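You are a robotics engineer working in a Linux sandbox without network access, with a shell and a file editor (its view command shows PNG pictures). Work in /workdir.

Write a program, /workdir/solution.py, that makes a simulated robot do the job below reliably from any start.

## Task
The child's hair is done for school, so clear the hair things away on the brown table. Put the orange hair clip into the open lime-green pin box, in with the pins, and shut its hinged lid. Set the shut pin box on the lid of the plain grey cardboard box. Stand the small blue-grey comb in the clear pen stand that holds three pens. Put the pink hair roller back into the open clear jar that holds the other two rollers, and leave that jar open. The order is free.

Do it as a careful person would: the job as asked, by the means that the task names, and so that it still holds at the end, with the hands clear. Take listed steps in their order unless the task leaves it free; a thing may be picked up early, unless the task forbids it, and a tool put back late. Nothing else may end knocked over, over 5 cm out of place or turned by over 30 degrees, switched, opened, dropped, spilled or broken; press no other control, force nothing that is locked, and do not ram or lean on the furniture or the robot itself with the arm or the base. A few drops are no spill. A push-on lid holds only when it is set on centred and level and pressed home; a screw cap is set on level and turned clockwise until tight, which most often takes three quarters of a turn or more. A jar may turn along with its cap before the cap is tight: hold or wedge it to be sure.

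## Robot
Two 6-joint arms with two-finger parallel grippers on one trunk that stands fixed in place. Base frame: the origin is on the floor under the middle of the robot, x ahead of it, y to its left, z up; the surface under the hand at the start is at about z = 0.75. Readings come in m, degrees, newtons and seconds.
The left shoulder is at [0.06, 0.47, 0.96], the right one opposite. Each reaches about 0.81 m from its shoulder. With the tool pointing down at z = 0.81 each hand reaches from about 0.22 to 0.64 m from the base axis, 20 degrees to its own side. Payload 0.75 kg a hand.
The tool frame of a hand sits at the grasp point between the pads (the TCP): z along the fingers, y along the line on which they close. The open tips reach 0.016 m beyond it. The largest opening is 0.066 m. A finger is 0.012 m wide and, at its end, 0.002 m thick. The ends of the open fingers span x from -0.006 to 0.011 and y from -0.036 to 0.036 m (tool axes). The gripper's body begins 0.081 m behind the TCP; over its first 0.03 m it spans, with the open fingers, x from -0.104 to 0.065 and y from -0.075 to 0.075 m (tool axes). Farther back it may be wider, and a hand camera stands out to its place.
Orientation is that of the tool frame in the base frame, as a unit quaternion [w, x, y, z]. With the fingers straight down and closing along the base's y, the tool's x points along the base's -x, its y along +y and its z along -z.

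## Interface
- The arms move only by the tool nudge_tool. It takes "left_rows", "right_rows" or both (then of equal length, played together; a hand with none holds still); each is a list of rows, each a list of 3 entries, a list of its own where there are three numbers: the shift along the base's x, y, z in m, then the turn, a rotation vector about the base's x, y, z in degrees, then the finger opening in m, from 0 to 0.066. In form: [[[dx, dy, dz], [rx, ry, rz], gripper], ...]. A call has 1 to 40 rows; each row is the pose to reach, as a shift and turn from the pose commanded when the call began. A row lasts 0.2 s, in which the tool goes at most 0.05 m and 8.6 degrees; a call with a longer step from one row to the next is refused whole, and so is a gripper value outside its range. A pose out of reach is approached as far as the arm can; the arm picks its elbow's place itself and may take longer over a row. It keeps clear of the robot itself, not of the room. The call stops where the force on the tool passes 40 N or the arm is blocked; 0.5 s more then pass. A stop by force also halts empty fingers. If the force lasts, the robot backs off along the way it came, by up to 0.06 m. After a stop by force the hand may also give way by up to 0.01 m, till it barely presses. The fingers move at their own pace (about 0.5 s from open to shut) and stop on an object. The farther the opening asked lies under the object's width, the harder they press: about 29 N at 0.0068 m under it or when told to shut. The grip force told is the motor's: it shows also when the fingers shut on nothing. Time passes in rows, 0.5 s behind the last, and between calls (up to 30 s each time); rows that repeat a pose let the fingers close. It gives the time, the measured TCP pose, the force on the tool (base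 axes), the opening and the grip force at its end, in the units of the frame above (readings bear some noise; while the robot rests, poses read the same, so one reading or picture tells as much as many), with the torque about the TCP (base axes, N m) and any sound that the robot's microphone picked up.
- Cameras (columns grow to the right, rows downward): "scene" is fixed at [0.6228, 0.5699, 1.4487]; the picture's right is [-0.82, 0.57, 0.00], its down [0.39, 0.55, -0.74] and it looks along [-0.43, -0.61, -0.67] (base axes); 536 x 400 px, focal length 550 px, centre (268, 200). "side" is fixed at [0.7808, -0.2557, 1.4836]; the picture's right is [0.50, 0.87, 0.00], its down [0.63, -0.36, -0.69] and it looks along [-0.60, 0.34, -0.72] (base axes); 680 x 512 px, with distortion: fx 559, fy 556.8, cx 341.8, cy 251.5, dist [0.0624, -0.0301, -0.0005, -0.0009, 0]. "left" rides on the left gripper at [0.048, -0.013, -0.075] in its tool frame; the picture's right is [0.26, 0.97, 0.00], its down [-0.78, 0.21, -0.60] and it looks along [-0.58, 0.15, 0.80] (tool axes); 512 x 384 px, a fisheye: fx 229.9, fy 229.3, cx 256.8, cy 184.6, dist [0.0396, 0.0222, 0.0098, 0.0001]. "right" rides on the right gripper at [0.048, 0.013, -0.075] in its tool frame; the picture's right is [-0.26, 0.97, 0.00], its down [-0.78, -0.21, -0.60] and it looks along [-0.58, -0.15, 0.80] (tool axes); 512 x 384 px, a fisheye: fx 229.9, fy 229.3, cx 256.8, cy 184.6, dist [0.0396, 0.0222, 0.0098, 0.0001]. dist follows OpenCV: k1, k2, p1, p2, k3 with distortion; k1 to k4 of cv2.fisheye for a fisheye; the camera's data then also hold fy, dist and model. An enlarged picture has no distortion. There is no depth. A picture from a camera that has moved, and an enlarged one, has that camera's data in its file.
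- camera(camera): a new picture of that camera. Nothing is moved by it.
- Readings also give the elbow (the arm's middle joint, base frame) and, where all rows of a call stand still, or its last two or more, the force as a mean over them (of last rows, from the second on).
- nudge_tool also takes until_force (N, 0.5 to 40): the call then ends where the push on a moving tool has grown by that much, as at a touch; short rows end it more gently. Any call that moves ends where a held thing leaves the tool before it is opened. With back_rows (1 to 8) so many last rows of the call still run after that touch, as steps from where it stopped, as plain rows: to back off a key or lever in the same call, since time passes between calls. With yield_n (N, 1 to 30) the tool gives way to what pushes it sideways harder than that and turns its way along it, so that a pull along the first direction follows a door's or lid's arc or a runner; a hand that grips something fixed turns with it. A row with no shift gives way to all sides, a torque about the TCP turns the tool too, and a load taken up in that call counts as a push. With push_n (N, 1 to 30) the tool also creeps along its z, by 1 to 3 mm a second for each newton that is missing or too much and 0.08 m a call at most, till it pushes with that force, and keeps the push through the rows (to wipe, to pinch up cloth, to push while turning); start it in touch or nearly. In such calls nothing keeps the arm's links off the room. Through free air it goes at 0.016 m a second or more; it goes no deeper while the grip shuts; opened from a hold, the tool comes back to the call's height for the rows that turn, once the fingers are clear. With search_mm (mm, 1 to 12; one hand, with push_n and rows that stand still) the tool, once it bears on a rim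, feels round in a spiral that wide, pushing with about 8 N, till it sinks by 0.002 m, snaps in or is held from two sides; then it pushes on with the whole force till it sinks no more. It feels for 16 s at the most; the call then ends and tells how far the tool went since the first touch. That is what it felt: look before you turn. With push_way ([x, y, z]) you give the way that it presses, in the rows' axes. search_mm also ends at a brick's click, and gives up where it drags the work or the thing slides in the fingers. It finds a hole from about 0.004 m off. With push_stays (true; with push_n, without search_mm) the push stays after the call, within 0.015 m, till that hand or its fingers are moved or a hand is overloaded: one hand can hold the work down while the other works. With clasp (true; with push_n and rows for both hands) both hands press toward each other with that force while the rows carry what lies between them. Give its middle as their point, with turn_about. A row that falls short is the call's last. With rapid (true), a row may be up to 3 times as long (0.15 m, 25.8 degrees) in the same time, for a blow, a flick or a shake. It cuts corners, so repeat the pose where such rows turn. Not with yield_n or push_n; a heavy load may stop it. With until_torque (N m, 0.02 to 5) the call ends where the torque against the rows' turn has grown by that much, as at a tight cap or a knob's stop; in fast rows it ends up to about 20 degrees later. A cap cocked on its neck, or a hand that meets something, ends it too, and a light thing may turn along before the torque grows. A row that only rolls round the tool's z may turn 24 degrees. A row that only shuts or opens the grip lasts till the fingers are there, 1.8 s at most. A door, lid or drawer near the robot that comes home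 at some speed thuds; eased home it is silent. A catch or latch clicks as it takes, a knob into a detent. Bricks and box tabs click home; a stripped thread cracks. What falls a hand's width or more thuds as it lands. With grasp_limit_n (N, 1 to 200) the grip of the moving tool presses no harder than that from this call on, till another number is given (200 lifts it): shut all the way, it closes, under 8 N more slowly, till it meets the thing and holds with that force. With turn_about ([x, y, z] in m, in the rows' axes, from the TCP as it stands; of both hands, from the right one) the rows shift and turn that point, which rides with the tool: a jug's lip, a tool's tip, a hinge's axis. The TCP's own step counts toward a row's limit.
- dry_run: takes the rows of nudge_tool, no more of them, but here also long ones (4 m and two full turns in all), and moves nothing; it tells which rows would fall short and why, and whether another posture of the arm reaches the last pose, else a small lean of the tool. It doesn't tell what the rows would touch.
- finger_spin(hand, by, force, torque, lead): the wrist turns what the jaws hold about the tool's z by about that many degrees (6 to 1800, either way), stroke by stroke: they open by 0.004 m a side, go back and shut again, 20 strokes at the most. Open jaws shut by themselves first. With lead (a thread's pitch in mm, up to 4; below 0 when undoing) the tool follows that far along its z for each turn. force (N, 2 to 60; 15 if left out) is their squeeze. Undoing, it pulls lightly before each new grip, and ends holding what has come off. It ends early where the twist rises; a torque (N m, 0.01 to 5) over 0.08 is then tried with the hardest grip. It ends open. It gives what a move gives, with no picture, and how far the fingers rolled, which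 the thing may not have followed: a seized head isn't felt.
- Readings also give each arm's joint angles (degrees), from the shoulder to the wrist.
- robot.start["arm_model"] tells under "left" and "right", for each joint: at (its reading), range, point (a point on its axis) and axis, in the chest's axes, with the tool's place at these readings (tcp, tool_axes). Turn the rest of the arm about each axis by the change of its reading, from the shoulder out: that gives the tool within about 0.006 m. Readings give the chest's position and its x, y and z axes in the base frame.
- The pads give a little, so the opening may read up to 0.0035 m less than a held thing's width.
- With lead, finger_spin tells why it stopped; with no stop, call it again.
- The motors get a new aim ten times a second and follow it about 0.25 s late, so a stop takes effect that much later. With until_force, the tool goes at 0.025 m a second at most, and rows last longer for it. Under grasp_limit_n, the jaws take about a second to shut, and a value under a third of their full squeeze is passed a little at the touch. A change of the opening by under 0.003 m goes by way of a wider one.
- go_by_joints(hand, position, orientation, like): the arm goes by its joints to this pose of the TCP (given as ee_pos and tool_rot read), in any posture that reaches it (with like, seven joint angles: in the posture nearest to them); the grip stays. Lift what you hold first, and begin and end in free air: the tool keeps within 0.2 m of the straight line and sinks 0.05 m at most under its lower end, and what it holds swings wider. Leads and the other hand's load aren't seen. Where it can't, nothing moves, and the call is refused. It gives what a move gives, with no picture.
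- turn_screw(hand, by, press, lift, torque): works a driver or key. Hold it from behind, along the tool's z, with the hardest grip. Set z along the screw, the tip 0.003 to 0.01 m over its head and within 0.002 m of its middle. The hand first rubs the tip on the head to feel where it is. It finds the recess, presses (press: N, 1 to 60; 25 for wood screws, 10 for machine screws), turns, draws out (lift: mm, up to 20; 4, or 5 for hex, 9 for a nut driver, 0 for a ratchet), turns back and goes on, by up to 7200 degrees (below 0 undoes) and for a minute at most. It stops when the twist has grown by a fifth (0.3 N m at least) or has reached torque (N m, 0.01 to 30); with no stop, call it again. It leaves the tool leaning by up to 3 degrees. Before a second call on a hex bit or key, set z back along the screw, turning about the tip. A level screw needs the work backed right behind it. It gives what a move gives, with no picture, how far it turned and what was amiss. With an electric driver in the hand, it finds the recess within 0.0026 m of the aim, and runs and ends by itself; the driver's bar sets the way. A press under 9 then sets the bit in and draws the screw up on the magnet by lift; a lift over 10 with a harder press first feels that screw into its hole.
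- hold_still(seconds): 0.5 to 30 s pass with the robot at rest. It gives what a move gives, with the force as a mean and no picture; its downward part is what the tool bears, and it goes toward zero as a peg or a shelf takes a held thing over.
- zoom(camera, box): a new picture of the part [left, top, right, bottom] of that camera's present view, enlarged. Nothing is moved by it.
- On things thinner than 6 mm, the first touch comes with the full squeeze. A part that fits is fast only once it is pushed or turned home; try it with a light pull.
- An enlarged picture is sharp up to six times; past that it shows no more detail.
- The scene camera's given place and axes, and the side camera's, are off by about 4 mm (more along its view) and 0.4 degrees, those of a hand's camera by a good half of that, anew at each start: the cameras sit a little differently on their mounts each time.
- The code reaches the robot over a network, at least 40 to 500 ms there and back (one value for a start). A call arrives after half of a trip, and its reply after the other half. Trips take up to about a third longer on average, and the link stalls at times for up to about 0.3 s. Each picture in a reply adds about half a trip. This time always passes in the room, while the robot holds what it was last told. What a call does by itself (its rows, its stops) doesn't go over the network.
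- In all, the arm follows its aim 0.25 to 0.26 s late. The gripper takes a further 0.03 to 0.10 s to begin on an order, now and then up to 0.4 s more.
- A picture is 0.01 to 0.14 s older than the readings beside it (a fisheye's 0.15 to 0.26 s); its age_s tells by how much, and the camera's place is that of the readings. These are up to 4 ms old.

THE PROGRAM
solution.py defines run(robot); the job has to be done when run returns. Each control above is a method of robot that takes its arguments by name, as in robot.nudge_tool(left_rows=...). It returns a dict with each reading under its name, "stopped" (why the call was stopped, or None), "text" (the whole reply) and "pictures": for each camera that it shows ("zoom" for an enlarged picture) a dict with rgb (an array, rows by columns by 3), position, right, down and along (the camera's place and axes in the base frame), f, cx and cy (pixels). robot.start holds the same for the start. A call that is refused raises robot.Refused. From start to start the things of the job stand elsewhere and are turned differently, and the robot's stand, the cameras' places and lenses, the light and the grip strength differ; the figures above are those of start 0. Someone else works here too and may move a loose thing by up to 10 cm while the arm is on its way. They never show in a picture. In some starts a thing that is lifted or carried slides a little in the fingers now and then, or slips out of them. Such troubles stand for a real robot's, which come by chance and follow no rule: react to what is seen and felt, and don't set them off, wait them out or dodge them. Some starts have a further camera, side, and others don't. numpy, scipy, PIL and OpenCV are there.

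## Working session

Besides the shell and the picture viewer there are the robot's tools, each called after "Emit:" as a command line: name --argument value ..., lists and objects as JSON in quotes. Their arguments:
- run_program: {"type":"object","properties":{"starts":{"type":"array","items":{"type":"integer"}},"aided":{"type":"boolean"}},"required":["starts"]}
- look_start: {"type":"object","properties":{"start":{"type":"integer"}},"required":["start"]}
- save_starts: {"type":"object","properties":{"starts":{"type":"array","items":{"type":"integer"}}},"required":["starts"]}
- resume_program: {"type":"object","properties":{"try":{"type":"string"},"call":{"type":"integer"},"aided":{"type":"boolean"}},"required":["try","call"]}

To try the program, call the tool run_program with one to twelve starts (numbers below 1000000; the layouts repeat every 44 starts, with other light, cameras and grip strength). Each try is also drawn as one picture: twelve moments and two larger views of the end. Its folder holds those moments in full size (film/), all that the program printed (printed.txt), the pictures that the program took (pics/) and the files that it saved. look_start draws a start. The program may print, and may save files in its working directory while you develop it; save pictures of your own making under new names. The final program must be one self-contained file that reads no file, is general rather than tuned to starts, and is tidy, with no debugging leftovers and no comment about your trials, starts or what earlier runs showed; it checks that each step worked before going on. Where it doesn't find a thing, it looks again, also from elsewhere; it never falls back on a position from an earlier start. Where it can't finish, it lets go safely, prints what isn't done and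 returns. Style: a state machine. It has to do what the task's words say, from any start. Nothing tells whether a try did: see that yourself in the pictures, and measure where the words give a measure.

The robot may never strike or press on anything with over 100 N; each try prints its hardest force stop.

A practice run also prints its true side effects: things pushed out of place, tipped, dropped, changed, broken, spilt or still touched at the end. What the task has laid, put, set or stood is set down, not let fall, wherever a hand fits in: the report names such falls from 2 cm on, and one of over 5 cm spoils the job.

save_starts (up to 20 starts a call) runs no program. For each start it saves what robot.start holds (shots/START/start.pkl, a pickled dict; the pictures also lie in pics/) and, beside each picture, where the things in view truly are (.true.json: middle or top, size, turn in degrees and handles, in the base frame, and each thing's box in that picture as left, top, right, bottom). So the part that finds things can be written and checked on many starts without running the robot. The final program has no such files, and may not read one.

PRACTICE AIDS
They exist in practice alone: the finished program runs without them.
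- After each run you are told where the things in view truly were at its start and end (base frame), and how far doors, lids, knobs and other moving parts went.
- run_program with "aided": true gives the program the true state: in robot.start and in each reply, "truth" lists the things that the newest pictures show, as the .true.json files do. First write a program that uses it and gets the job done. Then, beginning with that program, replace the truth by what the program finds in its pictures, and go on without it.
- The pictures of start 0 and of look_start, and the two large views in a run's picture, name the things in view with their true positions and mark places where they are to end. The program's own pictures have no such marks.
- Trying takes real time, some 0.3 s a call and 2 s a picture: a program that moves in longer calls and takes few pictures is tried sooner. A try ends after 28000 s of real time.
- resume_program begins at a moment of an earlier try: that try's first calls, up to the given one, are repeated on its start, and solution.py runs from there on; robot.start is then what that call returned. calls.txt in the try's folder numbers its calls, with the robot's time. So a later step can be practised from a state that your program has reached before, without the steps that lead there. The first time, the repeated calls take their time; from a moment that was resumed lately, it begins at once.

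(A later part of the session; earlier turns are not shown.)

Emit:
run_program --starts '[18,22,35,38,6,7,8,10]' --aided true

```text
start 18: the program ran to its end; ended at 540 s after 249 calls; force stops 0; side effects: none; picture: runs/032_start18/film.png
truly, at the start (base frame, m): orange hair clip middle [0.663, -0.113, 0.751], turned 2.0 degrees; pin box middle [0.541, -0.047, 0.76], turned -142.0 degrees; pin box lid middle [0.566, -0.079, 0.799], turned to 101.1 degrees (shut 0.0, open 115.0); gift box lid middle [0.601, 0.092, 0.811], turned -45.0 degrees; fine comb middle [0.284, 0.001, 0.751], turned -45.0 degrees; pen stand middle [0.382, 0.141, 0.788], turned -45.0 degrees; hair roller middle [0.55, -0.146, 0.78], turned 56.0 degrees; roller jar middle [0.46, 0.035, 0.794], turned -45.0 degrees; pen middle [0.373, 0.141, 0.812], turned -42.0 degrees; pen middle [0.396, 0.118, 0.811], turned -46.0 degrees; pen middle [0.381, 0.157, 0.808], turned -44.0 degrees; hair roller middle [0.445, 0.04, 0.784], turned -100.0 degrees; hair roller middle [0.471, 0.046, 0.784], turned -100.0 degrees; hair pin middle [0.533, -0.036, 0.755], turned -147.0 degrees; hair pin middle [0.541, -0.047, 0.755], turned -142.0 degrees; hair pin middle [0.55, -0.058, 0.755], turned -137.0 degrees
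truly, at the end (base frame, m): orange hair clip middle [0.606, 0.093, 0.82], turned -32.0 degrees; pin box middle [0.602, 0.089, 0.823], turned 165.0 degrees; pin box lid middle [0.602, 0.089, 0.837], turned to -0.0 degrees (shut 0.0, open 115.0); gift box lid middle [0.601, 0.092, 0.811], turned -45.0 degrees; fine comb middle [0.376, 0.124, 0.801], turned -46.0 degrees; pen stand middle [0.382, 0.141, 0.788], turned -46.0 degrees; hair roller middle [0.462, 0.025, 0.784], turned 86.0 degrees; roller jar middle [0.461, 0.036, 0.794], turned -45.0 degrees; folded notice middle [0.304, 0.366, 0.765], its own corners [[0.27, 0.282, 0.75], [0.295, 0.284, 0.807], [0.279, 0.443, 0.807], [0.253, 0.441, 0.75]], 53% lying open; phone middle [0.419, 0.352, 0.754], turned -174.0 degrees; pen middle [0.381, 0.156, 0.808], turned -46.0 degrees; charging plug middle [0.445, 0.225, 0.753], turned -174.0 degrees; pen middle [0.374, 0.14, 0.813], turned -37.0 degrees; pen middle [0.395, 0.117, 0.811], turned -47.0 degrees; right wardrobe door middle [-0.001, 0.811, 1.019], turned to 0.0 degrees (shut 0.0, open 88.0)
truly, parts that move: pin box lid turns from 0 (shut) to 115 (open) degrees: 101.1 at the start, -0 to 101.6 on the way, -0 at the end; right wardrobe door turns from 0 (shut) to 88 (open) degrees: 0 at the start, 0 to 0 on the way, 0 at the end; orange hair clip jaw turns from 0 (shut) to 26 (open) degrees: -0 at the start, -0 to -0 on the way, -0 at the end

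start 22: the program ran to its end; ended at 769 s after 366 calls; force stops 4, the hardest at 43 N; side effects: none; picture: runs/032_start22/film.png
truly, at the start (base frame, m): orange hair clip middle [0.233, -0.108, 0.751], turned 90.0 degrees; pin box middle [0.375, -0.13, 0.76], turned -155.0 degrees; pin box lid middle [0.392, -0.165, 0.799], turned to 101.1 degrees (shut 0.0, open 115.0); gift box lid middle [0.54, 0.04, 0.811], turned -90.0 degrees; fine comb middle [0.251, 0.2, 0.751], turned -90.0 degrees; pen stand middle [0.42, 0.23, 0.788], turned -90.0 degrees; hair roller middle [0.257, -0.018, 0.78], turned 84.0 degrees; roller jar middle [0.4, 0.1, 0.794], turned -90.0 degrees; pen middle [0.413, 0.203, 0.811], turned -91.0 degrees; hair roller middle [0.392, 0.113, 0.784], turned -145.0 degrees; pen middle [0.413, 0.236, 0.812], turned -87.0 degrees; hair roller middle [0.416, 0.1, 0.784], turned -145.0 degrees; pen middle [0.43, 0.242, 0.808], turned -89.0 degrees; orange hair clip jaw middle [0.233, -0.105, 0.758], turned to -0.0 degrees (shut 0.0, open 26.0); gift box middle [0.54, 0.04, 0.779], turned -90.0 degrees; hair pin middle [0.369, -0.116, 0.755], turned -160.0 degrees
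truly, at the end (base frame, m): orange hair clip middle [0.233, -0.108, 0.751], turned 90.0 degrees; pin box middle [0.364, -0.118, 0.76], turned -89.0 degrees; pin box lid middle [0.404, -0.117, 0.799], turned to 101.9 degrees (shut 0.0, open 115.0); gift box lid middle [0.54, 0.04, 0.811], turned -90.0 degrees; fine comb middle [0.405, 0.224, 0.801], turned -89.0 degrees; pen stand middle [0.42, 0.23, 0.788], turned -90.0 degrees; hair roller middle [0.393, 0.088, 0.784], turned 84.0 degrees; roller jar middle [0.4, 0.1, 0.794], turned -90.0 degrees; pen middle [0.414, 0.236, 0.813], turned -86.0 degrees; pen middle [0.43, 0.242, 0.808], turned -89.0 degrees; folded notice middle [0.524, 0.443, 0.765], its own corners [[0.44, 0.408, 0.75], [0.46, 0.392, 0.807], [0.561, 0.516, 0.807], [0.541, 0.533, 0.75]], 53% lying open; pen middle [0.413, 0.203, 0.812], turned -91.0 degrees; hair piece middle [0.51, -0.325, 0.753], its own corners [[0.491, -0.185, 0.753], [0.471, -0.425, 0.753], [0.543, -0.465, 0.753], [0.529, -0.185, 0.753]], 100% lying open; hairbrush middle [0.598, -0.358, 0.77], turned -90.0 degrees; charging plug middle [0.524, 0.245, 0.753], turned 141.0 degrees; phone middle [0.596, 0.352, 0.754], turned 141.0 degrees
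truly, parts that move: pin box lid turns from 0 (shut) to 115 (open) degrees: 101.1 at the start, 101.1 to 101.9 on the way, 101.9 at the end; orange hair clip jaw turns from 0 (shut) to 26 (open) degrees: -0 at the start, -0 to -0 on the way, -0 at the end; section clip jaw turns from 0 (shut) to 26 (open) degrees: -0 at the start, -0 to -0 on the way, -0 at the end

start 35: the program ran to its end; ended at 497 s after 259 calls; force stops 0; side effects: none; picture: runs/032_start35/film.png
truly, at the start (base frame, m): orange hair clip middle [0.665, -0.156, 0.751], turned 157.0 degrees; pin box middle [0.495, -0.003, 0.76], turned -75.0 degrees; pin box lid middle [0.533, 0.008, 0.799], turned to 101.1 degrees (shut 0.0, open 115.0); gift box lid middle [0.566, 0.198, 0.811], turned -45.0 degrees; fine comb middle [0.248, 0.107, 0.751], turned -45.0 degrees; pen stand middle [0.346, 0.247, 0.788], turned -45.0 degrees; hair roller middle [0.358, -0.006, 0.78], turned -61.0 degrees; roller jar middle [0.424, 0.141, 0.794], turned -45.0 degrees; pen middle [0.36, 0.224, 0.811], turned -46.0 degrees; pen middle [0.337, 0.247, 0.812], turned -42.0 degrees; pen middle [0.345, 0.263, 0.808], turned -44.0 degrees; hair roller middle [0.409, 0.146, 0.784], turned -100.0 degrees; hair roller middle [0.435, 0.152, 0.784], turned -100.0 degrees; charging plug middle [0.409, 0.331, 0.753], turned -174.0 degrees; gift box middle [0.566, 0.198, 0.779], turned -45.0 degrees
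truly, at the end (base frame, m): orange hair clip middle [0.562, 0.191, 0.82], turned 176.0 degrees; pin box middle [0.566, 0.197, 0.823], turned -135.0 degrees; pin box lid middle [0.565, 0.198, 0.837], turned to -0.0 degrees (shut 0.0, open 115.0); gift box lid middle [0.566, 0.198, 0.811], turned -45.0 degrees; fine comb middle [0.339, 0.231, 0.801], turned 135.0 degrees; pen stand middle [0.345, 0.246, 0.788], turned -45.0 degrees; hair roller middle [0.43, 0.123, 0.784], turned -59.0 degrees; roller jar middle [0.424, 0.14, 0.794], turned -43.0 degrees; folded notice middle [0.269, 0.472, 0.765], its own corners [[0.234, 0.388, 0.75], [0.26, 0.39, 0.807], [0.244, 0.549, 0.807], [0.218, 0.547, 0.75]], 53% lying open; phone middle [0.384, 0.458, 0.754], turned -174.0 degrees; pen middle [0.344, 0.262, 0.808], turned -44.0 degrees; pen middle [0.337, 0.246, 0.813], turned -41.0 degrees; charging plug middle [0.409, 0.331, 0.753], turned -174.0 degrees; pen middle [0.359, 0.222, 0.811], turned -45.0 degrees; radio tuning knob middle [0.627, 0.478, 0.777], turned to 0.0 degrees (shut 0.0, open 270.0); hair roller middle [0.409, 0.144, 0.784], turned -98.0 degrees
truly, parts that move: pin box lid turns from 0 (shut) to 115 (open) degrees: 101.1 at the start, 0 to 101.5 on the way, -0 at the end; radio tuning knob turns from 0 (shut) to 270 (open) degrees: 0 at the start, 0 to 0 on the way, 0 at the end; orange hair clip jaw turns from 0 (shut) to 26 (open) degrees: -0 at the start, -0 to -0 on the way, -0 at the end

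start 38: the program ran to its end; ended at 470 s after 235 calls; force stops 0; side effects: none; picture: runs/032_start38/film.png
truly, at the start (base frame, m): orange hair clip middle [0.521, -0.022, 0.751], turned 138.0 degrees; pin box middle [0.515, -0.131, 0.76], turned 111.0 degrees; pin box lid middle [0.478, -0.145, 0.799], turned to 101.1 degrees (shut 0.0, open 115.0); gift box lid middle [0.601, 0.163, 0.811], turned -45.0 degrees; fine comb middle [0.284, 0.071, 0.751], turned -45.0 degrees; pen stand middle [0.382, 0.212, 0.788], turned -45.0 degrees; hair roller middle [0.375, 0.0, 0.78], turned 121.0 degrees; roller jar middle [0.46, 0.106, 0.794], turned -45.0 degrees; pen middle [0.373, 0.211, 0.812], turned -42.0 degrees; pen middle [0.396, 0.188, 0.811], turned -46.0 degrees; pen middle [0.381, 0.228, 0.808], turned -44.0 degrees; hair roller middle [0.445, 0.11, 0.784], turned -100.0 degrees; hair roller middle [0.471, 0.117, 0.784], turned -100.0 degrees; hair pin middle [0.503, -0.136, 0.755], turned 116.0 degrees; hair pin middle [0.516, -0.131, 0.755], turned 111.0 degrees; hair pin middle [0.529, -0.126, 0.755], turned 106.0 degrees
truly, at the end (base frame, m): orange hair clip middle [0.6, 0.159, 0.819], turned -42.0 degrees; pin box middle [0.6, 0.161, 0.823], turned 133.0 degrees; pin box lid middle [0.6, 0.161, 0.837], turned to -0.0 degrees (shut 0.0, open 115.0); gift box lid middle [0.601, 0.163, 0.811], turned -45.0 degrees; fine comb middle [0.373, 0.197, 0.801], turned -45.0 degrees; pen stand middle [0.381, 0.211, 0.788], turned -46.0 degrees; hair roller middle [0.461, 0.091, 0.784], turned 118.0 degrees; roller jar middle [0.461, 0.104, 0.794], turned -47.0 degrees; folded notice middle [0.304, 0.436, 0.765], its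 own corners [[0.27, 0.352, 0.75], [0.295, 0.355, 0.807], [0.279, 0.514, 0.807], [0.253, 0.511, 0.75]], 53% lying open; phone middle [0.419, 0.423, 0.754], turned -174.0 degrees; pen middle [0.38, 0.227, 0.808], turned -46.0 degrees; pen middle [0.372, 0.211, 0.813], turned -41.0 degrees; charging plug middle [0.445, 0.296, 0.753], turned -174.0 degrees; pen middle [0.395, 0.187, 0.811], turned -46.0 degrees
truly, parts that move: pin box lid turns from 0 (shut) to 115 (open) degrees: 101.1 at the start, 0 to 101.3 on the way, -0 at the end; orange hair clip jaw turns from 0 (shut) to 26 (open) degrees: -0 at the start, -0 to -0 on the way, -0 at the end

start 6: the program ran to its end; ended at 653 s after 355 calls; force stops 0; side effects: none; picture: runs/032_start6/film.png
truly, at the start (base frame, m): orange hair clip middle [0.559, -0.08, 0.751], turned -16.0 degrees; pin box middle [0.522, 0.042, 0.76], turned -135.0 degrees; pin box lid middle [0.55, 0.015, 0.799], turned to 101.1 degrees (shut 0.0, open 115.0); gift box lid middle [0.601, 0.163, 0.811], turned -45.0 degrees; fine comb middle [0.284, 0.072, 0.751], turned -45.0 degrees; pen stand middle [0.382, 0.212, 0.788], turned -45.0 degrees; hair roller middle [0.51, -0.091, 0.78], turned 42.0 degrees; roller jar middle [0.46, 0.106, 0.794], turned -45.0 degrees; pen middle [0.373, 0.212, 0.812], turned -42.0 degrees; pen middle [0.396, 0.188, 0.811], turned -46.0 degrees; pen middle [0.381, 0.228, 0.808], turned -44.0 degrees; hair roller middle [0.445, 0.11, 0.784], turned -99.0 degrees; hair roller middle [0.471, 0.117, 0.784], turned -99.0 degrees; charging plug middle [0.444, 0.296, 0.753], turned -174.0 degrees; folded notice middle [0.304, 0.436, 0.765], its own corners [[0.27,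 0.352, 0.75], [0.295, 0.355, 0.807], [0.279, 0.514, 0.807], [0.253, 0.512, 0.75]], 53% lying open; phone middle [0.419, 0.423, 0.754], turned -174.0 degrees
truly, at the end (base frame, m): orange hair clip middle [0.609, 0.154, 0.82], turned 75.0 degrees; pin box middle [0.602, 0.162, 0.823], turned -45.0 degrees; pin box lid middle [0.602, 0.161, 0.837], turned to -0.0 degrees (shut 0.0, open 115.0); gift box lid middle [0.601, 0.162, 0.811], turned -45.0 degrees; fine comb middle [0.374, 0.198, 0.801], turned -44.0 degrees; pen stand middle [0.382, 0.212, 0.788], turned -45.0 degrees; hair roller middle [0.466, 0.091, 0.784], turned 55.0 degrees; roller jar middle [0.46, 0.106, 0.794], turned -45.0 degrees; folded notice middle [0.304, 0.436, 0.765], its own corners [[0.27, 0.352, 0.75], [0.295, 0.355, 0.807], [0.279, 0.514, 0.807], [0.253, 0.512, 0.75]], 53% lying open; phone middle [0.419, 0.423, 0.754], turned -174.0 degrees; pen middle [0.381, 0.228, 0.808], turned -44.0 degrees; pen middle [0.373, 0.212, 0.813], turned -41.0 degrees; charging plug middle [0.444, 0.296, 0.753], turned -174.0 degrees; pen middle [0.396, 0.188, 0.811], turned -46.0 degrees
truly, parts that move: pin box lid turns from 0 (shut) to 115 (open) degrees: 101.1 at the start, -0 to 101.1 on the way, -0 at the end; orange hair clip jaw turns from 0 (shut) to 26 (open) degrees: -0 at the start, -0 to -0 on the way, -0 at the end

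start 7: the program ran to its end; ended at 474 s after 243 calls; force stops 0; side effects: none; picture: runs/032_start7/film.png
truly, at the start (base frame, m): orange hair clip middle [0.646, -0.206, 0.751], turned -143.0 degrees; pin box middle [0.505, -0.002, 0.76], turned -138.0 degrees; pin box lid middle [0.532, -0.031, 0.799], turned to 101.1 degrees (shut 0.0, open 115.0); gift box lid middle [0.566, 0.127, 0.811], turned -45.0 degrees; fine comb middle [0.248, 0.036, 0.751], turned -45.0 degrees; pen stand middle [0.346, 0.177, 0.788], turned -45.0 degrees; hair roller middle [0.491, -0.08, 0.78], turned 93.0 degrees; roller jar middle [0.424, 0.071, 0.794], turned -45.0 degrees; pen middle [0.337, 0.176, 0.812], turned -42.0 degrees; pen middle [0.36, 0.153, 0.811], turned -46.0 degrees; pen middle [0.345, 0.192, 0.808], turned -44.0 degrees; hair roller middle [0.409, 0.075, 0.784], turned -100.0 degrees; hair roller middle [0.435, 0.081, 0.784], turned -100.0 degrees; charging plug middle [0.409, 0.261, 0.753], turned -174.0 degrees; hair pin middle [0.496, 0.009, 0.755], turned -143.0 degrees; gift box middle [0.566, 0.127, 0.779], turned -45.0 degrees
truly, at the end (base frame, m): orange hair clip middle [0.563, 0.12, 0.819], turned -60.0 degrees; pin box middle [0.567, 0.126, 0.823], turned -60.0 degrees; pin box lid middle [0.567, 0.126, 0.837], turned to -0.0 degrees (shut 0.0, open 115.0); gift box lid middle [0.566, 0.127, 0.811], turned -45.0 degrees; fine comb middle [0.34, 0.162, 0.801], turned -44.0 degrees; pen stand middle [0.346, 0.177, 0.788], turned -45.0 degrees; hair roller middle [0.429, 0.055, 0.784], turned 76.0 degrees; roller jar middle [0.425, 0.07, 0.794], turned -46.0 degrees; folded notice middle [0.269, 0.401, 0.765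], its own corners [[0.234, 0.317, 0.75], [0.26, 0.32, 0.807], [0.244, 0.479, 0.807], [0.218, 0.476, 0.75]], 53% lying open; phone middle [0.384, 0.388, 0.754], turned -174.0 degrees; pen middle [0.345, 0.192, 0.808], turned -44.0 degrees; charging plug middle [0.409, 0.261, 0.753], turned -174.0 degrees; pen middle [0.338, 0.177, 0.813], turned -41.0 degrees; pen middle [0.361, 0.153, 0.812], turned -44.0 degrees; radio tuning knob middle [0.627, 0.407, 0.777], turned to 0.0 degrees (shut 0.0, open 270.0); trinket box lid middle [0.692, 0.5, 0.904], turned to -0.0 degrees (shut 0.0, open 105.0)
truly, parts that move: pin box lid turns from 0 (shut) to 115 (open) degrees: 101.1 at the start, -0 to 101.1 on the way, -0 at the end; radio tuning knob turns from 0 (shut) to 270 (open) degrees: 0 at the start, 0 to 0 on the way, 0 at the end; trinket box lid turns from 0 (shut) to 105 (open) degrees: -0 at the start, -0 to -0 on the way, -0 at the end; orange hair clip jaw turns from 0 (shut) to 26 (open) degrees: -0 at the start, -0 to -0 on the way, -0 at the end

start 8: the program ran to its end; ended at 381 s after 188 calls; force stops 1, the hardest at 40 N; side effects: none; picture: runs/032_start8/film.png
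truly, at the start (base frame, m): orange hair clip middle [0.428, -0.14, 0.751], turned -93.0 degrees; pin box middle [0.359, -0.17, 0.76], turned -131.0 degrees; pin box lid middle [0.389, -0.196, 0.799], turned to 101.1 degrees (shut 0.0, open 115.0); gift box lid middle [0.54, -0.06, 0.811], turned -90.0 degrees; fine comb middle [0.251, 0.1, 0.751], turned -90.0 degrees; pen stand middle [0.42, 0.13, 0.788], turned -90.0 degrees; hair roller middle [0.282, -0.084, 0.78], turned -163.0 degrees; roller jar middle [0.4, 0.0, 0.794], turned -90.0 degrees; pen middle [0.413, 0.103, 0.811], turned -91.0 degrees; pen middle [0.413, 0.136, 0.812], turned -87.0 degrees; hair roller middle [0.392, 0.013, 0.784], turned -145.0 degrees; pen middle [0.43, 0.142, 0.808], turned -89.0 degrees; hair roller middle [0.415, 0.0, 0.784], turned -145.0 degrees; hair pin middle [0.369, -0.179, 0.755], turned -126.0 degrees; hair pin middle [0.359, -0.17, 0.755], turned -131.0 degrees; hair pin middle [0.348, -0.161, 0.755], turned -136.0 degrees
truly, at the end (base frame, m): orange hair clip middle [0.542, -0.06, 0.82], turned 132.0 degrees; pin box middle [0.542, -0.059, 0.823], turned 89.0 degrees; pin box lid middle [0.542, -0.059, 0.837], turned to -0.0 degrees (shut 0.0, open 115.0); gift box lid middle [0.54, -0.06, 0.811], turned -90.0 degrees; fine comb middle [0.405, 0.126, 0.801], turned -89.0 degrees; pen stand middle [0.42, 0.13, 0.788], turned -90.0 degrees; hair roller middle [0.395, -0.01, 0.784], turned -162.0 degrees; roller jar middle [0.398, 0.001, 0.794], turned -89.0 degrees; hair piece middle [0.51, -0.425, 0.753], its own corners [[0.491, -0.285, 0.753], [0.471, -0.525, 0.753], [0.543, -0.565, 0.753], [0.529, -0.285, 0.753]], 100% lying open; folded notice middle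 [0.524, 0.343, 0.765], its own corners [[0.44, 0.308, 0.75], [0.46, 0.292, 0.807], [0.561, 0.416, 0.807], [0.541, 0.433, 0.75]], 53% lying open; hairbrush middle [0.598, -0.458, 0.77], turned -90.0 degrees; pen middle [0.414, 0.136, 0.813], turned -86.0 degrees; pen middle [0.43, 0.142, 0.808], turned -89.0 degrees; hair band crimp middle [0.575, -0.319, 0.753], turned -90.0 degrees; hair band middle [0.575, -0.303, 0.752]; pen middle [0.413, 0.103, 0.811], turned -91.0 degrees
truly, parts that move: pin box lid turns from 0 (shut) to 115 (open) degrees: 101.1 at the start, 0 to 101.1 on the way, -0 at the end; orange hair clip jaw turns from 0 (shut) to 26 (open) degrees: -0 at the start, -0 to -0 on the way, -0 at the end

start 10: the program ran to its end; ended at 448 s after 194 calls; force stops 15, the hardest at 41 N; side effects: chair is still touched; picture: runs/032_start10/film.png
truly, at the start (base frame, m): orange hair clip middle [0.285, -0.158, 0.751], turned -63.0 degrees; pin box middle [0.434, 0.065, 0.76], turned 85.0 degrees; pin box lid middle [0.394, 0.068, 0.799], turned to 101.1 degrees (shut 0.0, open 115.0); gift box lid middle [0.59, 0.09, 0.811], turned -90.0 degrees; fine comb middle [0.301, 0.25, 0.751], turned -90.0 degrees; pen stand middle [0.47, 0.28, 0.788], turned -90.0 degrees; hair roller middle [0.337, -0.01, 0.78], turned -42.0 degrees; roller jar middle [0.45, 0.15, 0.794], turned -90.0 degrees; orange hair clip jaw middle [0.286, -0.16, 0.758], turned to -0.0 degrees (shut 0.0, open 26.0); hair pin middle [0.42, 0.066, 0.755], turned 90.0 degrees; hair pin middle [0.434, 0.065, 0.755], turned 85.0 degrees; hair pin middle [0.448, 0.063, 0.755], turned 80.0 degrees; pen middle [0.463, 0.253, 0.811], turned -91.0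 degrees; hair roller middle [0.443, 0.163, 0.784], turned -145.0 degrees; pen middle [0.463, 0.286, 0.812], turned -87.0 degrees; hair roller middle [0.466, 0.15, 0.784], turned -145.0 degrees
truly, at the end (base frame, m): orange hair clip middle [0.285, -0.158, 0.751], turned -63.0 degrees; pin box middle [0.434, 0.065, 0.76], turned 85.0 degrees; pin box lid middle [0.394, 0.068, 0.799], turned to 101.1 degrees (shut 0.0, open 115.0); gift box lid middle [0.59, 0.09, 0.811], turned -90.0 degrees; fine comb middle [0.454, 0.271, 0.802], turned 89.0 degrees; pen stand middle [0.47, 0.28, 0.788], turned -90.0 degrees; hair roller middle [0.337, -0.01, 0.78], turned -42.0 degrees; roller jar middle [0.45, 0.15, 0.794], turned -90.0 degrees; hairbrush middle [0.648, -0.308, 0.77], turned -90.0 degrees; hair piece middle [0.56, -0.275, 0.753], its own corners [[0.541, -0.135, 0.753], [0.521, -0.375, 0.753], [0.593, -0.415, 0.753], [0.579, -0.135, 0.753]], 100% lying open; section clip jaw middle [0.72, -0.29, 0.758], turned to -0.0 degrees (shut 0.0, open 26.0); section clip middle [0.72, -0.285, 0.751], turned -86.0 degrees; steel oil bowl middle [0.805, -0.335, 0.769], turned -90.0 degrees; hair band middle [0.625, -0.153, 0.752]; stud box lid middle [0.825, -0.173, 0.774], turned -33.0 degrees; stud box middle [0.825, -0.173, 0.761], turned -33.0 degrees
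truly, parts that move: pin box lid turns from 0 (shut) to 115 (open) degrees: 101.1 at the start, 101.1 to 101.1 on the way, 101.1 at the end; orange hair clip jaw turns from 0 (shut) to 26 (open) degrees: -0 at the start, -0 to -0 on the way, -0 at the end; section clip jaw turns from 0 (shut) to 26 (open) degrees: -0 at the start, -0 to -0 on the way, -0 at the end
```

```bash
cd /workdir/dev; python3 rep.py 32
```

```text
##### 032_start10
      pin box (431,57) 85° q0.38 | grey box (587,83) 0° q0.49 | jar (448,142) 0° q0.48 | stand (467,271) -0° q0.47 | comb (299,241) 1° q0.46 | roller (615,-
  comb>stand l3.6
      !! stopped 34 stopped in row 3 (left hand): the force on the tool passed its limit at 41 e134
      hold #42 SLID 28.1 q 0.34 0.47 0.42 [-1.8 -0.1 4.1] 3.4°
  roller> r17.4
      follow roller #64 [100.9 48.9] 15.1° q0.30
      Trouble: no way is seen to put the roller into the jar or to put the clip into the pin box
      follow roller #79 [-97.3 -74.6] -5.5° q0.39
      pin box (431,57) 85° q0.43 | grey box (586,83) -0° q0.47 | jar (447,142) 0° q0.57 | stand (467,272) -0° q0.50 | roller (619,-412) 93° q0.39
  roller> r15.1
      !! stopped 81 stopped in row 19 (right hand): the force on the tool passed its limit at 4 e49
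      follow roller #83 [99.1 74.6] 10.9° q0.38
      Trouble: no way is seen to put the roller into the jar or to put the clip into the pin box
      pin box (431,58) 86° q0.35 | grey box (586,83) -0° q0.50 | jar (447,142) 0° q0.49 | stand (467,272) 0° q0.45 | roller (717,-337) 99° q0.45
      Trouble: no way is seen to put the roller into the jar or to put the clip into the pin box
      follow roller #113 [-92.7 -80.1] 2.3° q0.39
      pin box (431,58) 85° q0.43 | grey box (586,83) -0° q0.48 | jar (447,143) 0° q0.58 | stand (467,272) 0° q0.51 | roller (625,-417) 101° q0.39
  roller> r16.3
      follow roller #116 [95.5 81.7] -8.5° q0.37
      Trouble: no way is seen to put the roller into the jar or to put the clip into the pin box
      follow roller #131 [-3.9 -1.2] 4.6° q0.45
      pin box (431,58) 86° q0.36 | grey box (586,83) 0° q0.50 | jar (447,142) 0° q0.49 | stand (467,272) 0° q0.45 | roller (716,-336) 97° q0.45
      Trouble: no way is seen to put the roller into the jar or to put the clip into the pin box
      follow roller #146 [-94.2 -79.8] -0.5° q0.40
      pin box (431,58) 85° q0.43 | grey box (586,83) -0° q0.48 | jar (447,143) 0° q0.58 | stand (467,273) -0° q0.51 | roller (622,-416) 97° q0.40
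  roller> r14.2
      !! stopped 148 stopped in row 18 (right hand): the force on the tool passed its limit at 4 e52
      !! stopped 149 stopped in row 5 (right hand): the force on the tool passed its limit at 40 e49
      !! stopped 150 stopped in row 3 (right hand): the force on the tool passed its limit at 40 e48
      !! stopped 151 stopped in row 12 (right hand): the force on the tool passed its limit at 4 e38
      !! stopped 152 stopped in row 3 (right hand): the force on the tool passed its limit at 40 e37
      Trouble: the right arm stopped: stopped in row 3 (right hand): the force on the tool passed its limit at 40 N (the readings are from after the stop); 
      follow roller #167 [95.2 79.2] 1.7° q0.44
      pin box (431,58) 85° q0.36 | grey box (586,83) -0° q0.50 | jar (447,142) 0° q0.50 | stand (467,272) -0° q0.46 | roller (717,-337) 99° q0.44
      Trouble: no way is seen to put the roller into the jar or to put the clip into the pin box
      follow roller #182 [-98.3 -76. ] -5.7° q0.39
      pin box (431,58) 85° q0.44 | grey box (586,83) 0° q0.47 | jar (447,143) 0° q0.58 | stand (467,272) -1° q0.51 | roller (619,-413) 93° q0.39
  roller> r14.0
      !! stopped 184 stopped in row 19 (right hand): the force on the tool passed its limit at 4 e47
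      !! stopped 185 stopped in row 8 (right hand): the force on the tool passed its limit at 40 e46
      !! stopped 186 stopped in row 7 (right hand): the force on the tool passed its limit at 40 e46
      follow roller #188 [3.9 1.1] 0.7° q0.22
      !! stopped 190 stopped in row 4 (right hand): the force on the tool passed its limit at 40 e46
      !! stopped 191 stopped in row 4 (right hand): the force on the tool passed its limit at 40 e46
      !! stopped 192 stopped in row 3 (right hand): the force on the tool passed its limit at 40 e46
      !! stopped 193 stopped in row 3 (right hand): the force on the tool passed its limit at 40 e47
      !! stopped 194 stopped in row 3 (right hand): the force on the tool passed its limit at 40 e46
      Trouble: the right arm stopped: stopped in row 3 (right hand): the force on the tool passed its limit at 40 N (the readings are from after the stop); 
      Not done: put the roller into the jar
      Not done: put the clip into the pin box
      Not done: shut the pin box
      Not done: set the pin box on the grey box
      real 516 s, cpu 88 s, calls 195 looks 
##### 032_start18
  roller> r8.7 | roller>jar l5.2 | comb>stand l2.8 | pin box> r11.7 | clip>pin r6.7 | pin box>lid r0.6
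      follow pin box #209 [2.2 3.9] -1.0° q0.50 lid 0.2
  pin box>grey l4.8
      real 560 s, cpu 59 s, calls 250 looks 74F 99 106F 135 141 146F 225 227 245F
##### 032_start22
      pin box (369,-131) -155° q0.45 | grey box (538,39) 0° q0.40 | jar (398,100) 0° q0.42 | stand (418,231) -0° q0.43 | comb (248,201) -0° q0.48 | clip (22
  roller>jar l6.3 | comb>stand l3.6
      lowered #67 err [ 2.8 -2.7 3.9] 1.0°
      !! stopped 69 stopped in row 3 (left hand): the force on the tool passed its limit at 43 e115
      !! stopped 74 stopped in row 7 (left hand): the held thing left the tool; the commanded p e111
      Trouble: the left arm stopped: stopped in row 7 (left hand): the held thing left the tool; the commanded pose is now the measured one
      follow comb #92 [19.3 -0.7] -5.7° q0.52
      follow clip #92 [1. 0.2] -0.4° q0.23
      pin box (370,-131) -155° q0.45 | grey box (537,39) 0° q0.38 | jar (397,100) 0° q0.46 | stand (418,232) 0° q0.50 | comb (264,204) -5° q0.52 | clip (227
  comb>stand l3.7
      !! stopped 104 stopped in row 1 (left hand): the force on the tool passed its limit at 40 e114
      Trouble: the left arm stopped: stopped in row 1 (left hand): the force on the tool passed its limit at 40 N (the readings are from after the stop); th
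      follow clip #121 [-0.7 0.2] 0.6° q0.18
      pin box (370,-131) -155° q0.46 | grey box (538,39) 0° q0.39 | jar (397,100) 0° q0.43 | stand (418,231) 0° q0.44 | comb (264,205) -5° q0.47 | clip (227
  comb>stand l3.7
      !! stopped 135 stopped in row 2 (left hand): the force on the tool passed its limit at 40 e114
      !! stopped 140 stopped in row 1 (left hand): the held thing left the tool; the commanded p e113
      Trouble: the left arm stopped: stopped in row 1 (left hand): the held thing left the tool; the commanded pose is now the measured one
      follow comb #158 [6.2 3.6] 1.4° q0.50
      follow clip #158 [1. 0.3] -0.5° q0.22
      pin box (370,-131) -155° q0.44 | grey box (538,39) 0° q0.38 | jar (397,101) 0° q0.46 | stand (418,232) 0° q0.50 | comb (268,208) -5° q0.50 | clip (228
  comb>stand l4.2
      lowered #170 err [ 2.8 -1.5 2.7] 0.9°
      Trouble: the fingers did not close on the comb
      follow clip #190 [-1.1 0.3] -0.2° q0.20
      pin box (369,-132) -155° q0.46 | grey box (538,39) 0° q0.40 | jar (397,100) 0° q0.43 | stand (418,231) 0° q0.44 | comb (269,209) -4° q0.47 | clip (226
  comb>stand l4.6
      !! stopped 204 stopped in row 3 (left hand): the force on the tool passed its limit at 40 e114
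  pin box> r5.5
      hold #246 SLID 1.8 q 0.21 0.36 0.40 [-1.5 0.6 5.7] -1.3°
      hold #248 SLID 1.7 q 0.22 0.41 0.42 [-1. 1.6 6. ] 0.6°
  pin box> r5.4 | pin box> r5.4
      Trouble: no way is seen to put the clip into the pin box
      follow clip #336 [ 1.1 -0.9] -0.3° q0.22
      pin box (359,-120) -89° q0.42 | grey box (537,39) 0° q0.38 | jar (397,101) 0° q0.46 | stand (418,232) -0° q0.51 | clip (228,-109) -90° q0.22
      Trouble: no way is seen to put the clip into the pin box
      follow clip #351 [-0.7 0.3] 0.7° q0.20
      pin box (359,-119) -89° q0.46 | grey box (538,39) 0° q0.39 | jar (397,100) 0° q0.43 | stand (418,231) 0° q0.44 | clip (227,-109) -89° q0.20
      Trouble: no way is seen to put the clip into the pin box
      follow clip #366 [1. 0.2] -0.4° q0.22
      pin box (359,-120) -89° q0.43 | grey box (538,39) 0° q0.38 | jar (397,101) 0° q0.46 | stand (418,232) 0° q0.51 | clip (228,-109) -90° q0.22
      Trouble: no way is seen to put the clip into the pin box
      Not done: put the clip into the pin box
      Not done: shut the pin box
      Not done: set the pin box on the grey box
      real 839 s, cpu 161 s, calls 367 looks 59 63 71F 73 100F 129F 137F 139F 166 198F 206F 208F
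##### 032_start35
      pin box (498,-8) -74° q0.47 | grey box (571,194) 46° q0.51 | jar (430,137) 0° q0.45 | stand (352,244) 45° q0.40 | comb (254,102) 45° q0.51 | clip (669
  comb>stand l2.8
      >> #26-27 fine comb [ 48. -27. 0.] yaw -45.0 -51.0 tilt 90
      >> #27-28 fine comb [16. -9. 0.] yaw -51.0 -49.0 tilt 90
      follow comb #29 [ 63.8 -35.8] -4.5° q0.49
  comb>stand l3.6
      hold #51 SLID 28.0 q 0.30 0.52 0.47 [-0.9 0. 4.2] 5.5°
  pin box> r5.7 | clip>pin r7.3
      hold #118 SLID 11.2 q 0.21 0.25 0.28 [-2.2 -1.3 7.7] -0.4°
  pin box>lid l0.6 | pin box>grey l4.4
      !! stopped 167 stopped in row 6 (left hand): the held thing left the tool; the commanded p e116
      Trouble: the left arm stopped: stopped in row 6 (left hand): the held thing left the tool; the commanded pose is now the measured one
      pin box (298,99) -94° q0.49 | grey box (570,194) 45° q0.41 | jar (429,138) 0° q0.54 | stand (350,243) 45° q0.52 | roller (363,-10) 0° q0.41
  roller>jar l5.7 | pin box>grey l4.6
      real 549 s, cpu 52 s, calls 260 looks 10F 29 137F 177F
##### 032_start38
      pin box (519,-134) 111° q0.43 | grey box (605,158) 45° q0.48 | jar (464,102) 0° q0.45 | stand (387,209) 45° q0.39 | comb (289,68) 45° q0.52 | clip (52
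  comb>stand l2.8
      hold #40 SLID 28.2 q 0.29 0.43 0.39 [-2.1 0.5 7. ] 1.7°
  pin box> r6.1 | clip>pin l4.6
      >> #103-104 orange hair clip [-4. -5. 0.] yaw 138.0 137.0 tilt 2
  pin box>lid l1.0 | pin box>grey l4.4
      Trouble: no way is seen to put the roller into the jar
      follow grey box #196 [ 0.1 -0.6] 0.0° q0.22
      grey box (605,157) 45° q0.22 | jar (464,103) 0° q0.52 | stand (386,208) 44° q0.46 | roller (379,-3) 0° q0.33
  roller>jar l6.4
      real 532 s, cpu 49 s, calls 236 looks 9F 35 76F 165 190F
##### 032_start6
  roller> r8.6
      hold #42 SLID 20.8 q 0.17 0.19 0.23 [ 1. 1. -5.3] -10.2°
      lowered #50 err [1.6 1. 4.9] 0.6°
      follow roller #59 [9.2 2. ] 0.0° q0.44
  roller>jar l5.7 | comb>stand l2.8 | clip>pin r5.6
      hold #153 SLID 11.2 q 0.24 0.26 0.32 [-0.4 -0.7 8.4] -12.8°
  pin box>lid r1.0
      follow pin box #186 [-1.2 5.4] -0.7° q0.43 lid -2.2
  pin box> r9.8
      lowered #196 err [-1.2 -2.6 -3.6] 0.8°
      hold #201 SLID 58.8 q 0.07 0.08 0.30 [10.3 -1.3 13.1] 0.9°
      !! stopped 202 stopped in row 8 (right hand): the held thing left the tool; the commanded e61
      Trouble: the right arm stopped: stopped in row 8 (right hand): the held thing left the tool; the commanded pose is now the measured one
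      follow pin box #219 [-13.8 -24.1] 17.7° q0.46 lid 0.0
      pin box (520,21) -116° q0.46 | grey box (610,159) 45° q0.45 | jar (471,103) 0° q0.52 | stand (394,208) 45° q0.48
  pin box> r8.4 | pin box>grey l4.4
      !! stopped 269 stopped in row 7 (left hand): the held thing left the tool; the commanded p e103
      Trouble: the left arm stopped: stopped in row 7 (left hand): the held thing left the tool; the commanded pose is now the measured one
      follow pin box #286 [-1.2 33.7] -90.8° q0.39 lid 0.0
      pin box (342,73) 179° q0.39 | grey box (610,159) 45° q0.51 | jar (471,103) 0° q0.47 | stand (394,208) 45° q0.43
  pin box>grey l4.9 | pin box>grey l4.4
      Trouble: something is in the hand's way
      pin box (339,76) -89° q0.44 | grey box (611,158) 45° q0.44 | jar (471,102) 0° q0.54 | stand (394,208) 45° q0.48
  pin box>grey l4.4
      real 701 s, cpu 68 s, calls 356 looks 10F 42 105 112 213F 279F 311F
##### 032_start7
  roller> r8.9 | roller>jar l5.7 | comb>stand l2.9 | clip>pin r5.4
      hold #141 SLID 11.3 q 0.26 0.29 0.37 [ 0.4 -0.6 3.9] 14.2°
  pin box>lid r0.9
      follow pin box #175 [-2.4 6.2] -0.4° q0.43 lid -3.2
  pin box> r9.0 | pin box>grey l4.5
      real 518 s, cpu 52 s, calls 244 looks 90 94 101 103F 144F 242
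##### 032_start8
      rings 1
  roller>jar l5.8 | comb>stand l3.4
      lowered #73 err [-0.4 -2.8 3.4] 0.7°
      !! stopped 75 stopped in row 2 (left hand): the force on the tool passed its limit at 40 e95
  clip>pin r2.9 | pin box>lid r0.4 | pin box>grey r5.0
      real 417 s, cpu 33 s, calls 189 looks 77
```

```bash
cd /workdir/dev; head -8 ../runs/032_start10/out.txt | cut -c1-260; cat vw.py; cat ../src/50_sight.py
```

```text
== survey None call 0
  follow stand #21  [ 0.5 -1.3] 0.1° q0.47 
  rings 2 [14.8 -0.3 -8.2 13.9]
   pin box (431,57) 85° q0.38 | grey box (587,83) 0° q0.49 | jar (448,142) 0° q0.48 | stand (467,271) -0° q0.47 | comb (299,241) 1° q0.46 | roller (615,-386) 83° q0.37
== choose None call 21
  plan comb comb -> stand left 3.6 (261,240,0) tilt 5 az 1 cam dn => (454,262,107) tilt 75 az -0 cam up
== pick comb call 21
  follow comb #24  [-0.2  0.4] -1.1° q0.58 
from lg import *
import glob
def run_views(run):
    path=glob.glob('/workdir/runs/%s/log.pkl'%(run if '_' in str(run) else '%03d_*'%int(run)))[0]
    st,V=views(path)
    for v in V:
        v.hidden=np.unpackbits(v.info['hidden'])[:v.hidden.size].reshape(v.hidden.shape)
        v.things={k:Sighting(Pose(*p),a,1) for k,(p,a) in v.info['things'].items()}; v.tool=Pose(*v.info['tool'])
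        v.held=v.info['held'] and v.tool@Pose(*v.info['held']).inv()
    return {v.info['n']:v for v in V}
def over(w,v,name,S,col):
    sh=SHAPES['ring' if name=='roller' and col!=(255,255,0) and upright(S.pose) else name]
    parts=[S.pose.apply(p) for p in sh.parts(S.angle)]; A=np.vstack(parts)
    a,b,t,_=edge_probes(v,sh,parts); dots(w,(A[a]+t*(A[b]-A[a]))[::2],col)
def show(v,size=None,X=None,px=384,marks=True):
    w=v.at(v.pose); w.rgb=v.rgb.copy()
    if size: w=crop(v,v.tool.p+v.tool.R[:,2]*0.02 if X is None else X,size,px)
    if marks:
        for k,S in v.things.items():
            if v.held is not None and k==v.info['name']: over(w,v,k,S._replace(pose=v.held),(255,255,0))
            else: over(w,v,k,S,(0,255,255))
    return w.rgb
if __name__=='__main__':
    V=run_views(sys.argv[1]); ims=[];lab=[]
    for a in sys.argv[2:]:
        a=a.split(':'); v=V[int(a[0])]; X=None
        if len(a)>2 and a[2] in v.things: X=v.things[a[2]].pose.apply(SHAPES[a[2]].points).mean(0)
        ims.append(show(v,float(a[1]) if len(a)>1 and a[1] else None,X,marks=a[-1]!='raw')); lab.append(a[0])
    sheet(ims,3 if ims[0].shape[1]>400 else 4,'../v/a.png',lab)


# ---------------------------------------------------------------- finding things in pictures

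Sighting = namedtuple("Sighting", "pose angle quality")


def on_table(shift, twist):
    """The ways, one a row, in which a standing thing's pose may be off."""
    return np.array([[shift, 0, 0, 0, 0, 0], [0, shift, 0, 0, 0, 0], [0, 0, 0, 0, 0, twist]])


def pivoting(thing, pivot, shifts, turns):
    """The ways in which a thing may be off: shifted along the pivot's axes, or turned about them by some degrees."""
    spins = pivot.R.T * np.array(turns)[:, None] * RAD
    return np.vstack([np.c_[pivot.R.T * np.array(shifts)[:, None], 0 * spins],
                      np.c_[np.cross(spins, thing.p - pivot.p), spins]])


def edge_probes(view, shape, parts):
    """Points along the edges that the view shows: two corners each, the share between them, and a sign."""
    probes, first = [], 0
    signs = [1] * (len(parts) - len(shape.rims)) + [sign for _, sign in shape.rims]
    pixels = [np.float32(view.project(part)) for part in parts]
    rings = [cv2.convexHull(px, returnPoints=False).ravel() for px in pixels]
    for index, (part, px, ring, sign) in enumerate(zip(parts, pixels, rings, signs)):
        ends = np.roll(ring, -1)
        run = np.r_[0, np.cumsum(norm(px[ends] - px[ring]) + 1e-3)]
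        count = max(int(norm(np.ptp(part, axis=0)) / 0.0013), 32)
        at = np.interp((np.arange(count) + 0.5) / count * run[-1], run, np.arange(len(run)))
        a, b, share = ring[at.astype(int)], ends[at.astype(int)], at % 1
        free, spots = np.ones(count, bool), px[a] + share[:, None] * (px[b] - px[a])
        for other in (pixels[k][rings[k]] for k in range(len(parts)) if shape.lid and k != index):
            outward = unit(np.roll(other, -1, 0) - other)[:, ::-1] * [1, -1]
            free[1:] &= ((spots[1:, None] - other) * outward).sum(-1).max(1) > 1
        probes.append(np.c_[first + a, first + b, share, np.full(count, sign)][free])
        first += len(part)
    a, b, share, sign = np.vstack(probes).T
    return a.astype(int), b.astype(int), share[:, None], sign[:, None]


def edge_profiles(view, shape, parts, moved, reach, width):
    """How edge-like the picture is across each probe, and how far each of the moved models shifts the probe."""
    a, b, share, sign = edge_probes(view, shape, parts)
    corners = np.vstack(parts)
    along = unit(corners[b] - corners[a])
    points = corners[a] + share * (corners[b] - corners[a])
    px = view.project(points)
    tangent = unit(view.project(points + 1e-4 * along) - px)
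    normal = tangent[:, ::-1] * [1, -1]
    scale = view.f[0] / np.median(norm(points - view.pose.p))
    span, sigma = int(2 * reach * scale) + 12, max(2 * width * scale, 1.2)
    across = px[:, None] + normal[:, None] * np.arange(-span, span + 1)[:, None] / 2
    lines = [np.float32(np.clip(across + k * tangent[:, None], -1e4, 1e4)) for k in (-1.3, 0, 1.3)]
    values = np.mean([cv2.remap(view.cue(shape.cue), line, None, cv2.INTER_LINEAR) for line in lines], 0)
    shown = cv2.remap(view.cue(View.shown), lines[1], None, cv2.INTER_NEAREST)
    step = -np.gradient(gaussian_filter1d(values, sigma, axis=1), axis=1) * 2.5 * sigma * sign
    shown = minimum_filter1d(shown, 2 * int(sigma) + 3, axis=1)
    response = np.where(step > 0, 1, 0.3) * step / (np.abs(step) + 0.4) * shown
    shifts = ((view.project(moved[:, a] + share * (moved[:, b] - moved[:, a])) - px) * normal).sum(-1) * 2
    return response, shown[:, span], shifts, min(scale / 1500, 1)


def fit(views, shape, pose, modes, angle=0.0, sweep=0.0):
    """The pose near the given one, within about two of each mode, at which the model's edges meet the pictures'."""
    random = np.random.default_rng(0)
    count, at = len(modes) + 1, np.zeros(len(modes) + 1)

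    def placed(x):
        return [pose.nudged(x[:-1] @ modes).apply(part) for part in shape.parts(angle + x[-1] * sweep)]

    quality, scale = 0.0, 1.0
    while True:
        parts = placed(at)
        moved = np.array([np.vstack(placed(at + 0.01 * e)) for e in np.eye(count)])
        reach = 100 * scale * norm(norm(moved - np.vstack(parts)).T).max()
        looks = [edge_profiles(v, shape, parts, moved, 2.5 * reach, 0.15 * reach) for v in views]
        seen = max(sum(weight * shown.sum() for _, shown, _, weight in looks),
                   0.5 * sum(weight * len(shown) for _, shown, _, weight in looks))

        def rate(steps):
            total = 0
            for response, _, shifts, weight in looks:
                rows, columns = response.shape
                index = np.clip(100 * np.float32(steps) @ np.float32(shifts) + columns / 2, 0, columns - 1)
                total = total + weight * response[np.arange(rows), index.astype(np.int32)].sum(1)
            return total / seen - 0.002 * ((at + steps) ** 2).sum(1)

        steps = np.vstack([np.zeros(count), random.uniform(-2, 2, (250 * count, count)) * scale])
        for keep, spread in ((12, 0.3), (6, 0.12), (3, 0.05)):
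            steps = steps[np.argsort(-rate(steps))[:keep]]
            steps = np.vstack([steps, np.repeat(steps, 300 // keep, 0) + random.normal(size=(300, count)) * spread * scale])
        rating = rate(steps)
        at, quality = at + steps[np.argsort(-rating)[:8]].mean(0), rating.max()
        if reach < 0.002:
            return Sighting(pose.nudged(at[:-1] @ modes), angle + at[-1] * sweep, quality)
        scale *= 0.3


def peaks(scores, count, apart):
    """Row and column of the highest scores that lie so many cells apart."""
    scores = scores.copy()
    for _ in range(count):
        i, j = np.unravel_index(scores.argmax(), scores.shape)
        cv2.circle(scores, (int(j), int(i)), apart, -1, -1)
        yield i, j


def candidates(views, shape, count, near, span, z=TABLE):
    """The likeliest standing poses of a thing, from matching its outlines to the pictures laid on their levels."""
    cell = 0.001 if shape.rims is RING else 0.002
    xs, ys = (np.arange(a, b, cell) for a, b in zip(near[:2] - span - 0.012, near[:2] + span + 0.012))
    loops = shape.rims + [(solid[:20] * [1, 1, 0] + level * UP, 1) for solid in shape.solids
                          for level in {0, round(solid[20:, 2].mean(), 3)}]
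    layers = []
    for loop, _ in loops:
        points = grid(xs, ys, [z + loop[0, 2]]).reshape(len(xs), len(ys), 3)
        slopes, seen = 0, 0.5
        for view in views:
            shown = cv2.erode(view.sample(view.cue(View.shown), points), np.ones((5, 5)))
            step = np.array(np.gradient(blur(view.sample(view.cue(shape.cue), points), 0.8))) * 3
            slopes, seen = slopes + shown * step / (np.hypot(*step) + 0.4), seen + shown
        layers.append(np.float32(slopes / np.sqrt(seen * np.maximum(seen, 0.5 + 0.6 * len(views)))))
    half = int(max(norm(loop[:, :2]).max() for loop, _ in loops) / cell) + 4
    yaws = np.arange(0, 2 * np.pi / max(shape.turns, 2), 7.5 * RAD) if shape.turns else [0.0]
    scores = np.zeros((len(yaws), len(xs), len(ys)), np.float32)
    for score, yaw in zip(scores, yaws):
        for layer, (loop, sign) in zip(layers, loops):
            corners = ((loop @ turn(2, yaw).T)[:, 1::-1] / cell + half) * 16
            inside = cv2.fillConvexPoly(np.zeros((2 * half + 1,) * 2, np.uint8), np.int32(corners), 255, cv2.LINE_8, 4)
            kernels = np.float32(np.gradient(blur(np.float32(inside), 0.8)))
            kernels *= sign / np.hypot(*kernels).sum() / len(loops)
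            score += sum(cv2.filter2D(g, -1, k, borderType=cv2.BORDER_CONSTANT) for g, k in zip(layer, kernels))
    return [Sighting(standing(xs[i], ys[j], yaws[scores[:, i, j].argmax()], z), 0.0, float(scores[:, i, j].max()))
            for i, j in peaks(scores.max(0), count, max(int(0.012 / cell), half // 2))]


def strength(views, cue, points):
    """How strongly the views that show each of a 2-d array of points agree on the cue there."""
    shown = np.array([view.sample(view.cue(View.shown), points) for view in views])
    values = np.array([view.sample(view.cue(cue), points) for view in views])
    return (np.clip(values, 0, 0.5) * shown).sum(0) / np.maximum(shown.sum(0), min(len(views), 2))


def find_pens(views, stand):
    """The pens in the stand, as pairs of ends in its frame: thin leaning lines that end in a cap of their colour."""
    cell, half = 0.0015, 50
    across, levels = cell * np.arange(-half, half + 1), np.linspace(0.03, 0.108, 14)
    steps = np.round(4.8 * turn(2, np.arange(8) * np.pi / 8)[:, :2, 0]).astype(int)
    votes = np.zeros((len(levels), len(across), len(across), len(PEN_COLOURS)), np.float32)
    for layer, level in zip(votes, levels):
        points, seen = stand.apply(grid(across, across, [level])).reshape(len(across), -1, 3), 0.2
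        for view in views:
            light, rg, gb = (blur(view.sample(c, points), 0.8) for c in view.cue(View.tones))
            colour = np.dstack([light, 3 * rg, 3 * gb])
            ridge = np.sqrt(np.max([((colour - np.roll(colour, s, (0, 1))) * (colour - np.roll(colour, -s, (0, 1))))
                                    .sum(-1).clip(0) for s in steps], 0))
            like = np.dstack([ridge / (ridge + 0.3) * (np.clip(likeness(rg, gb), 0, 1) if level > start else 1)
                              for likeness, start in PEN_COLOURS])
            weight = view.sample(view.cue(View.shown), points) * min(view.f[0] / norm(view.pose.p - stand.p) / 1000, 1)
            layer += weight[..., None] * np.log(0.1 + like)
            seen = seen + weight[..., None]
        layer[:] = blur(np.exp((layer - 0.4) / seen), 0.8) * (3 if level > 0.088 else 1)
    ends = grid(*[np.arange(-0.029, 0.03, 0.003)] * 2, *[np.arange(-0.06, 0.061, 0.002)] * 2)
    tops = np.array([STAND_FLOOR, STAND_HEIGHT, *levels])
    lines = ends[:, :2] + (tops[:, None, None] - STAND_FLOOR) / (levels[-1] - STAND_FLOOR) * (ends[:, 2:] - ends[:, :2])
    lines = lines[:, np.abs(lines[1]).max(-1) < STAND_SIDE / 2 - 0.003]
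    i, j = np.round(lines[2:] / cell + half).astype(int).transpose(2, 0, 1)
    pens = []
    for score in votes[np.arange(len(levels))[:, None], i, j].mean(0).T:
        foot, top = np.c_[lines[:, score > 0.97 * score.max()].mean(1), tops][[0, -1]]
        pens.append((foot, foot + PEN_LENGTH * unit(top - foot)))
    return pens
```

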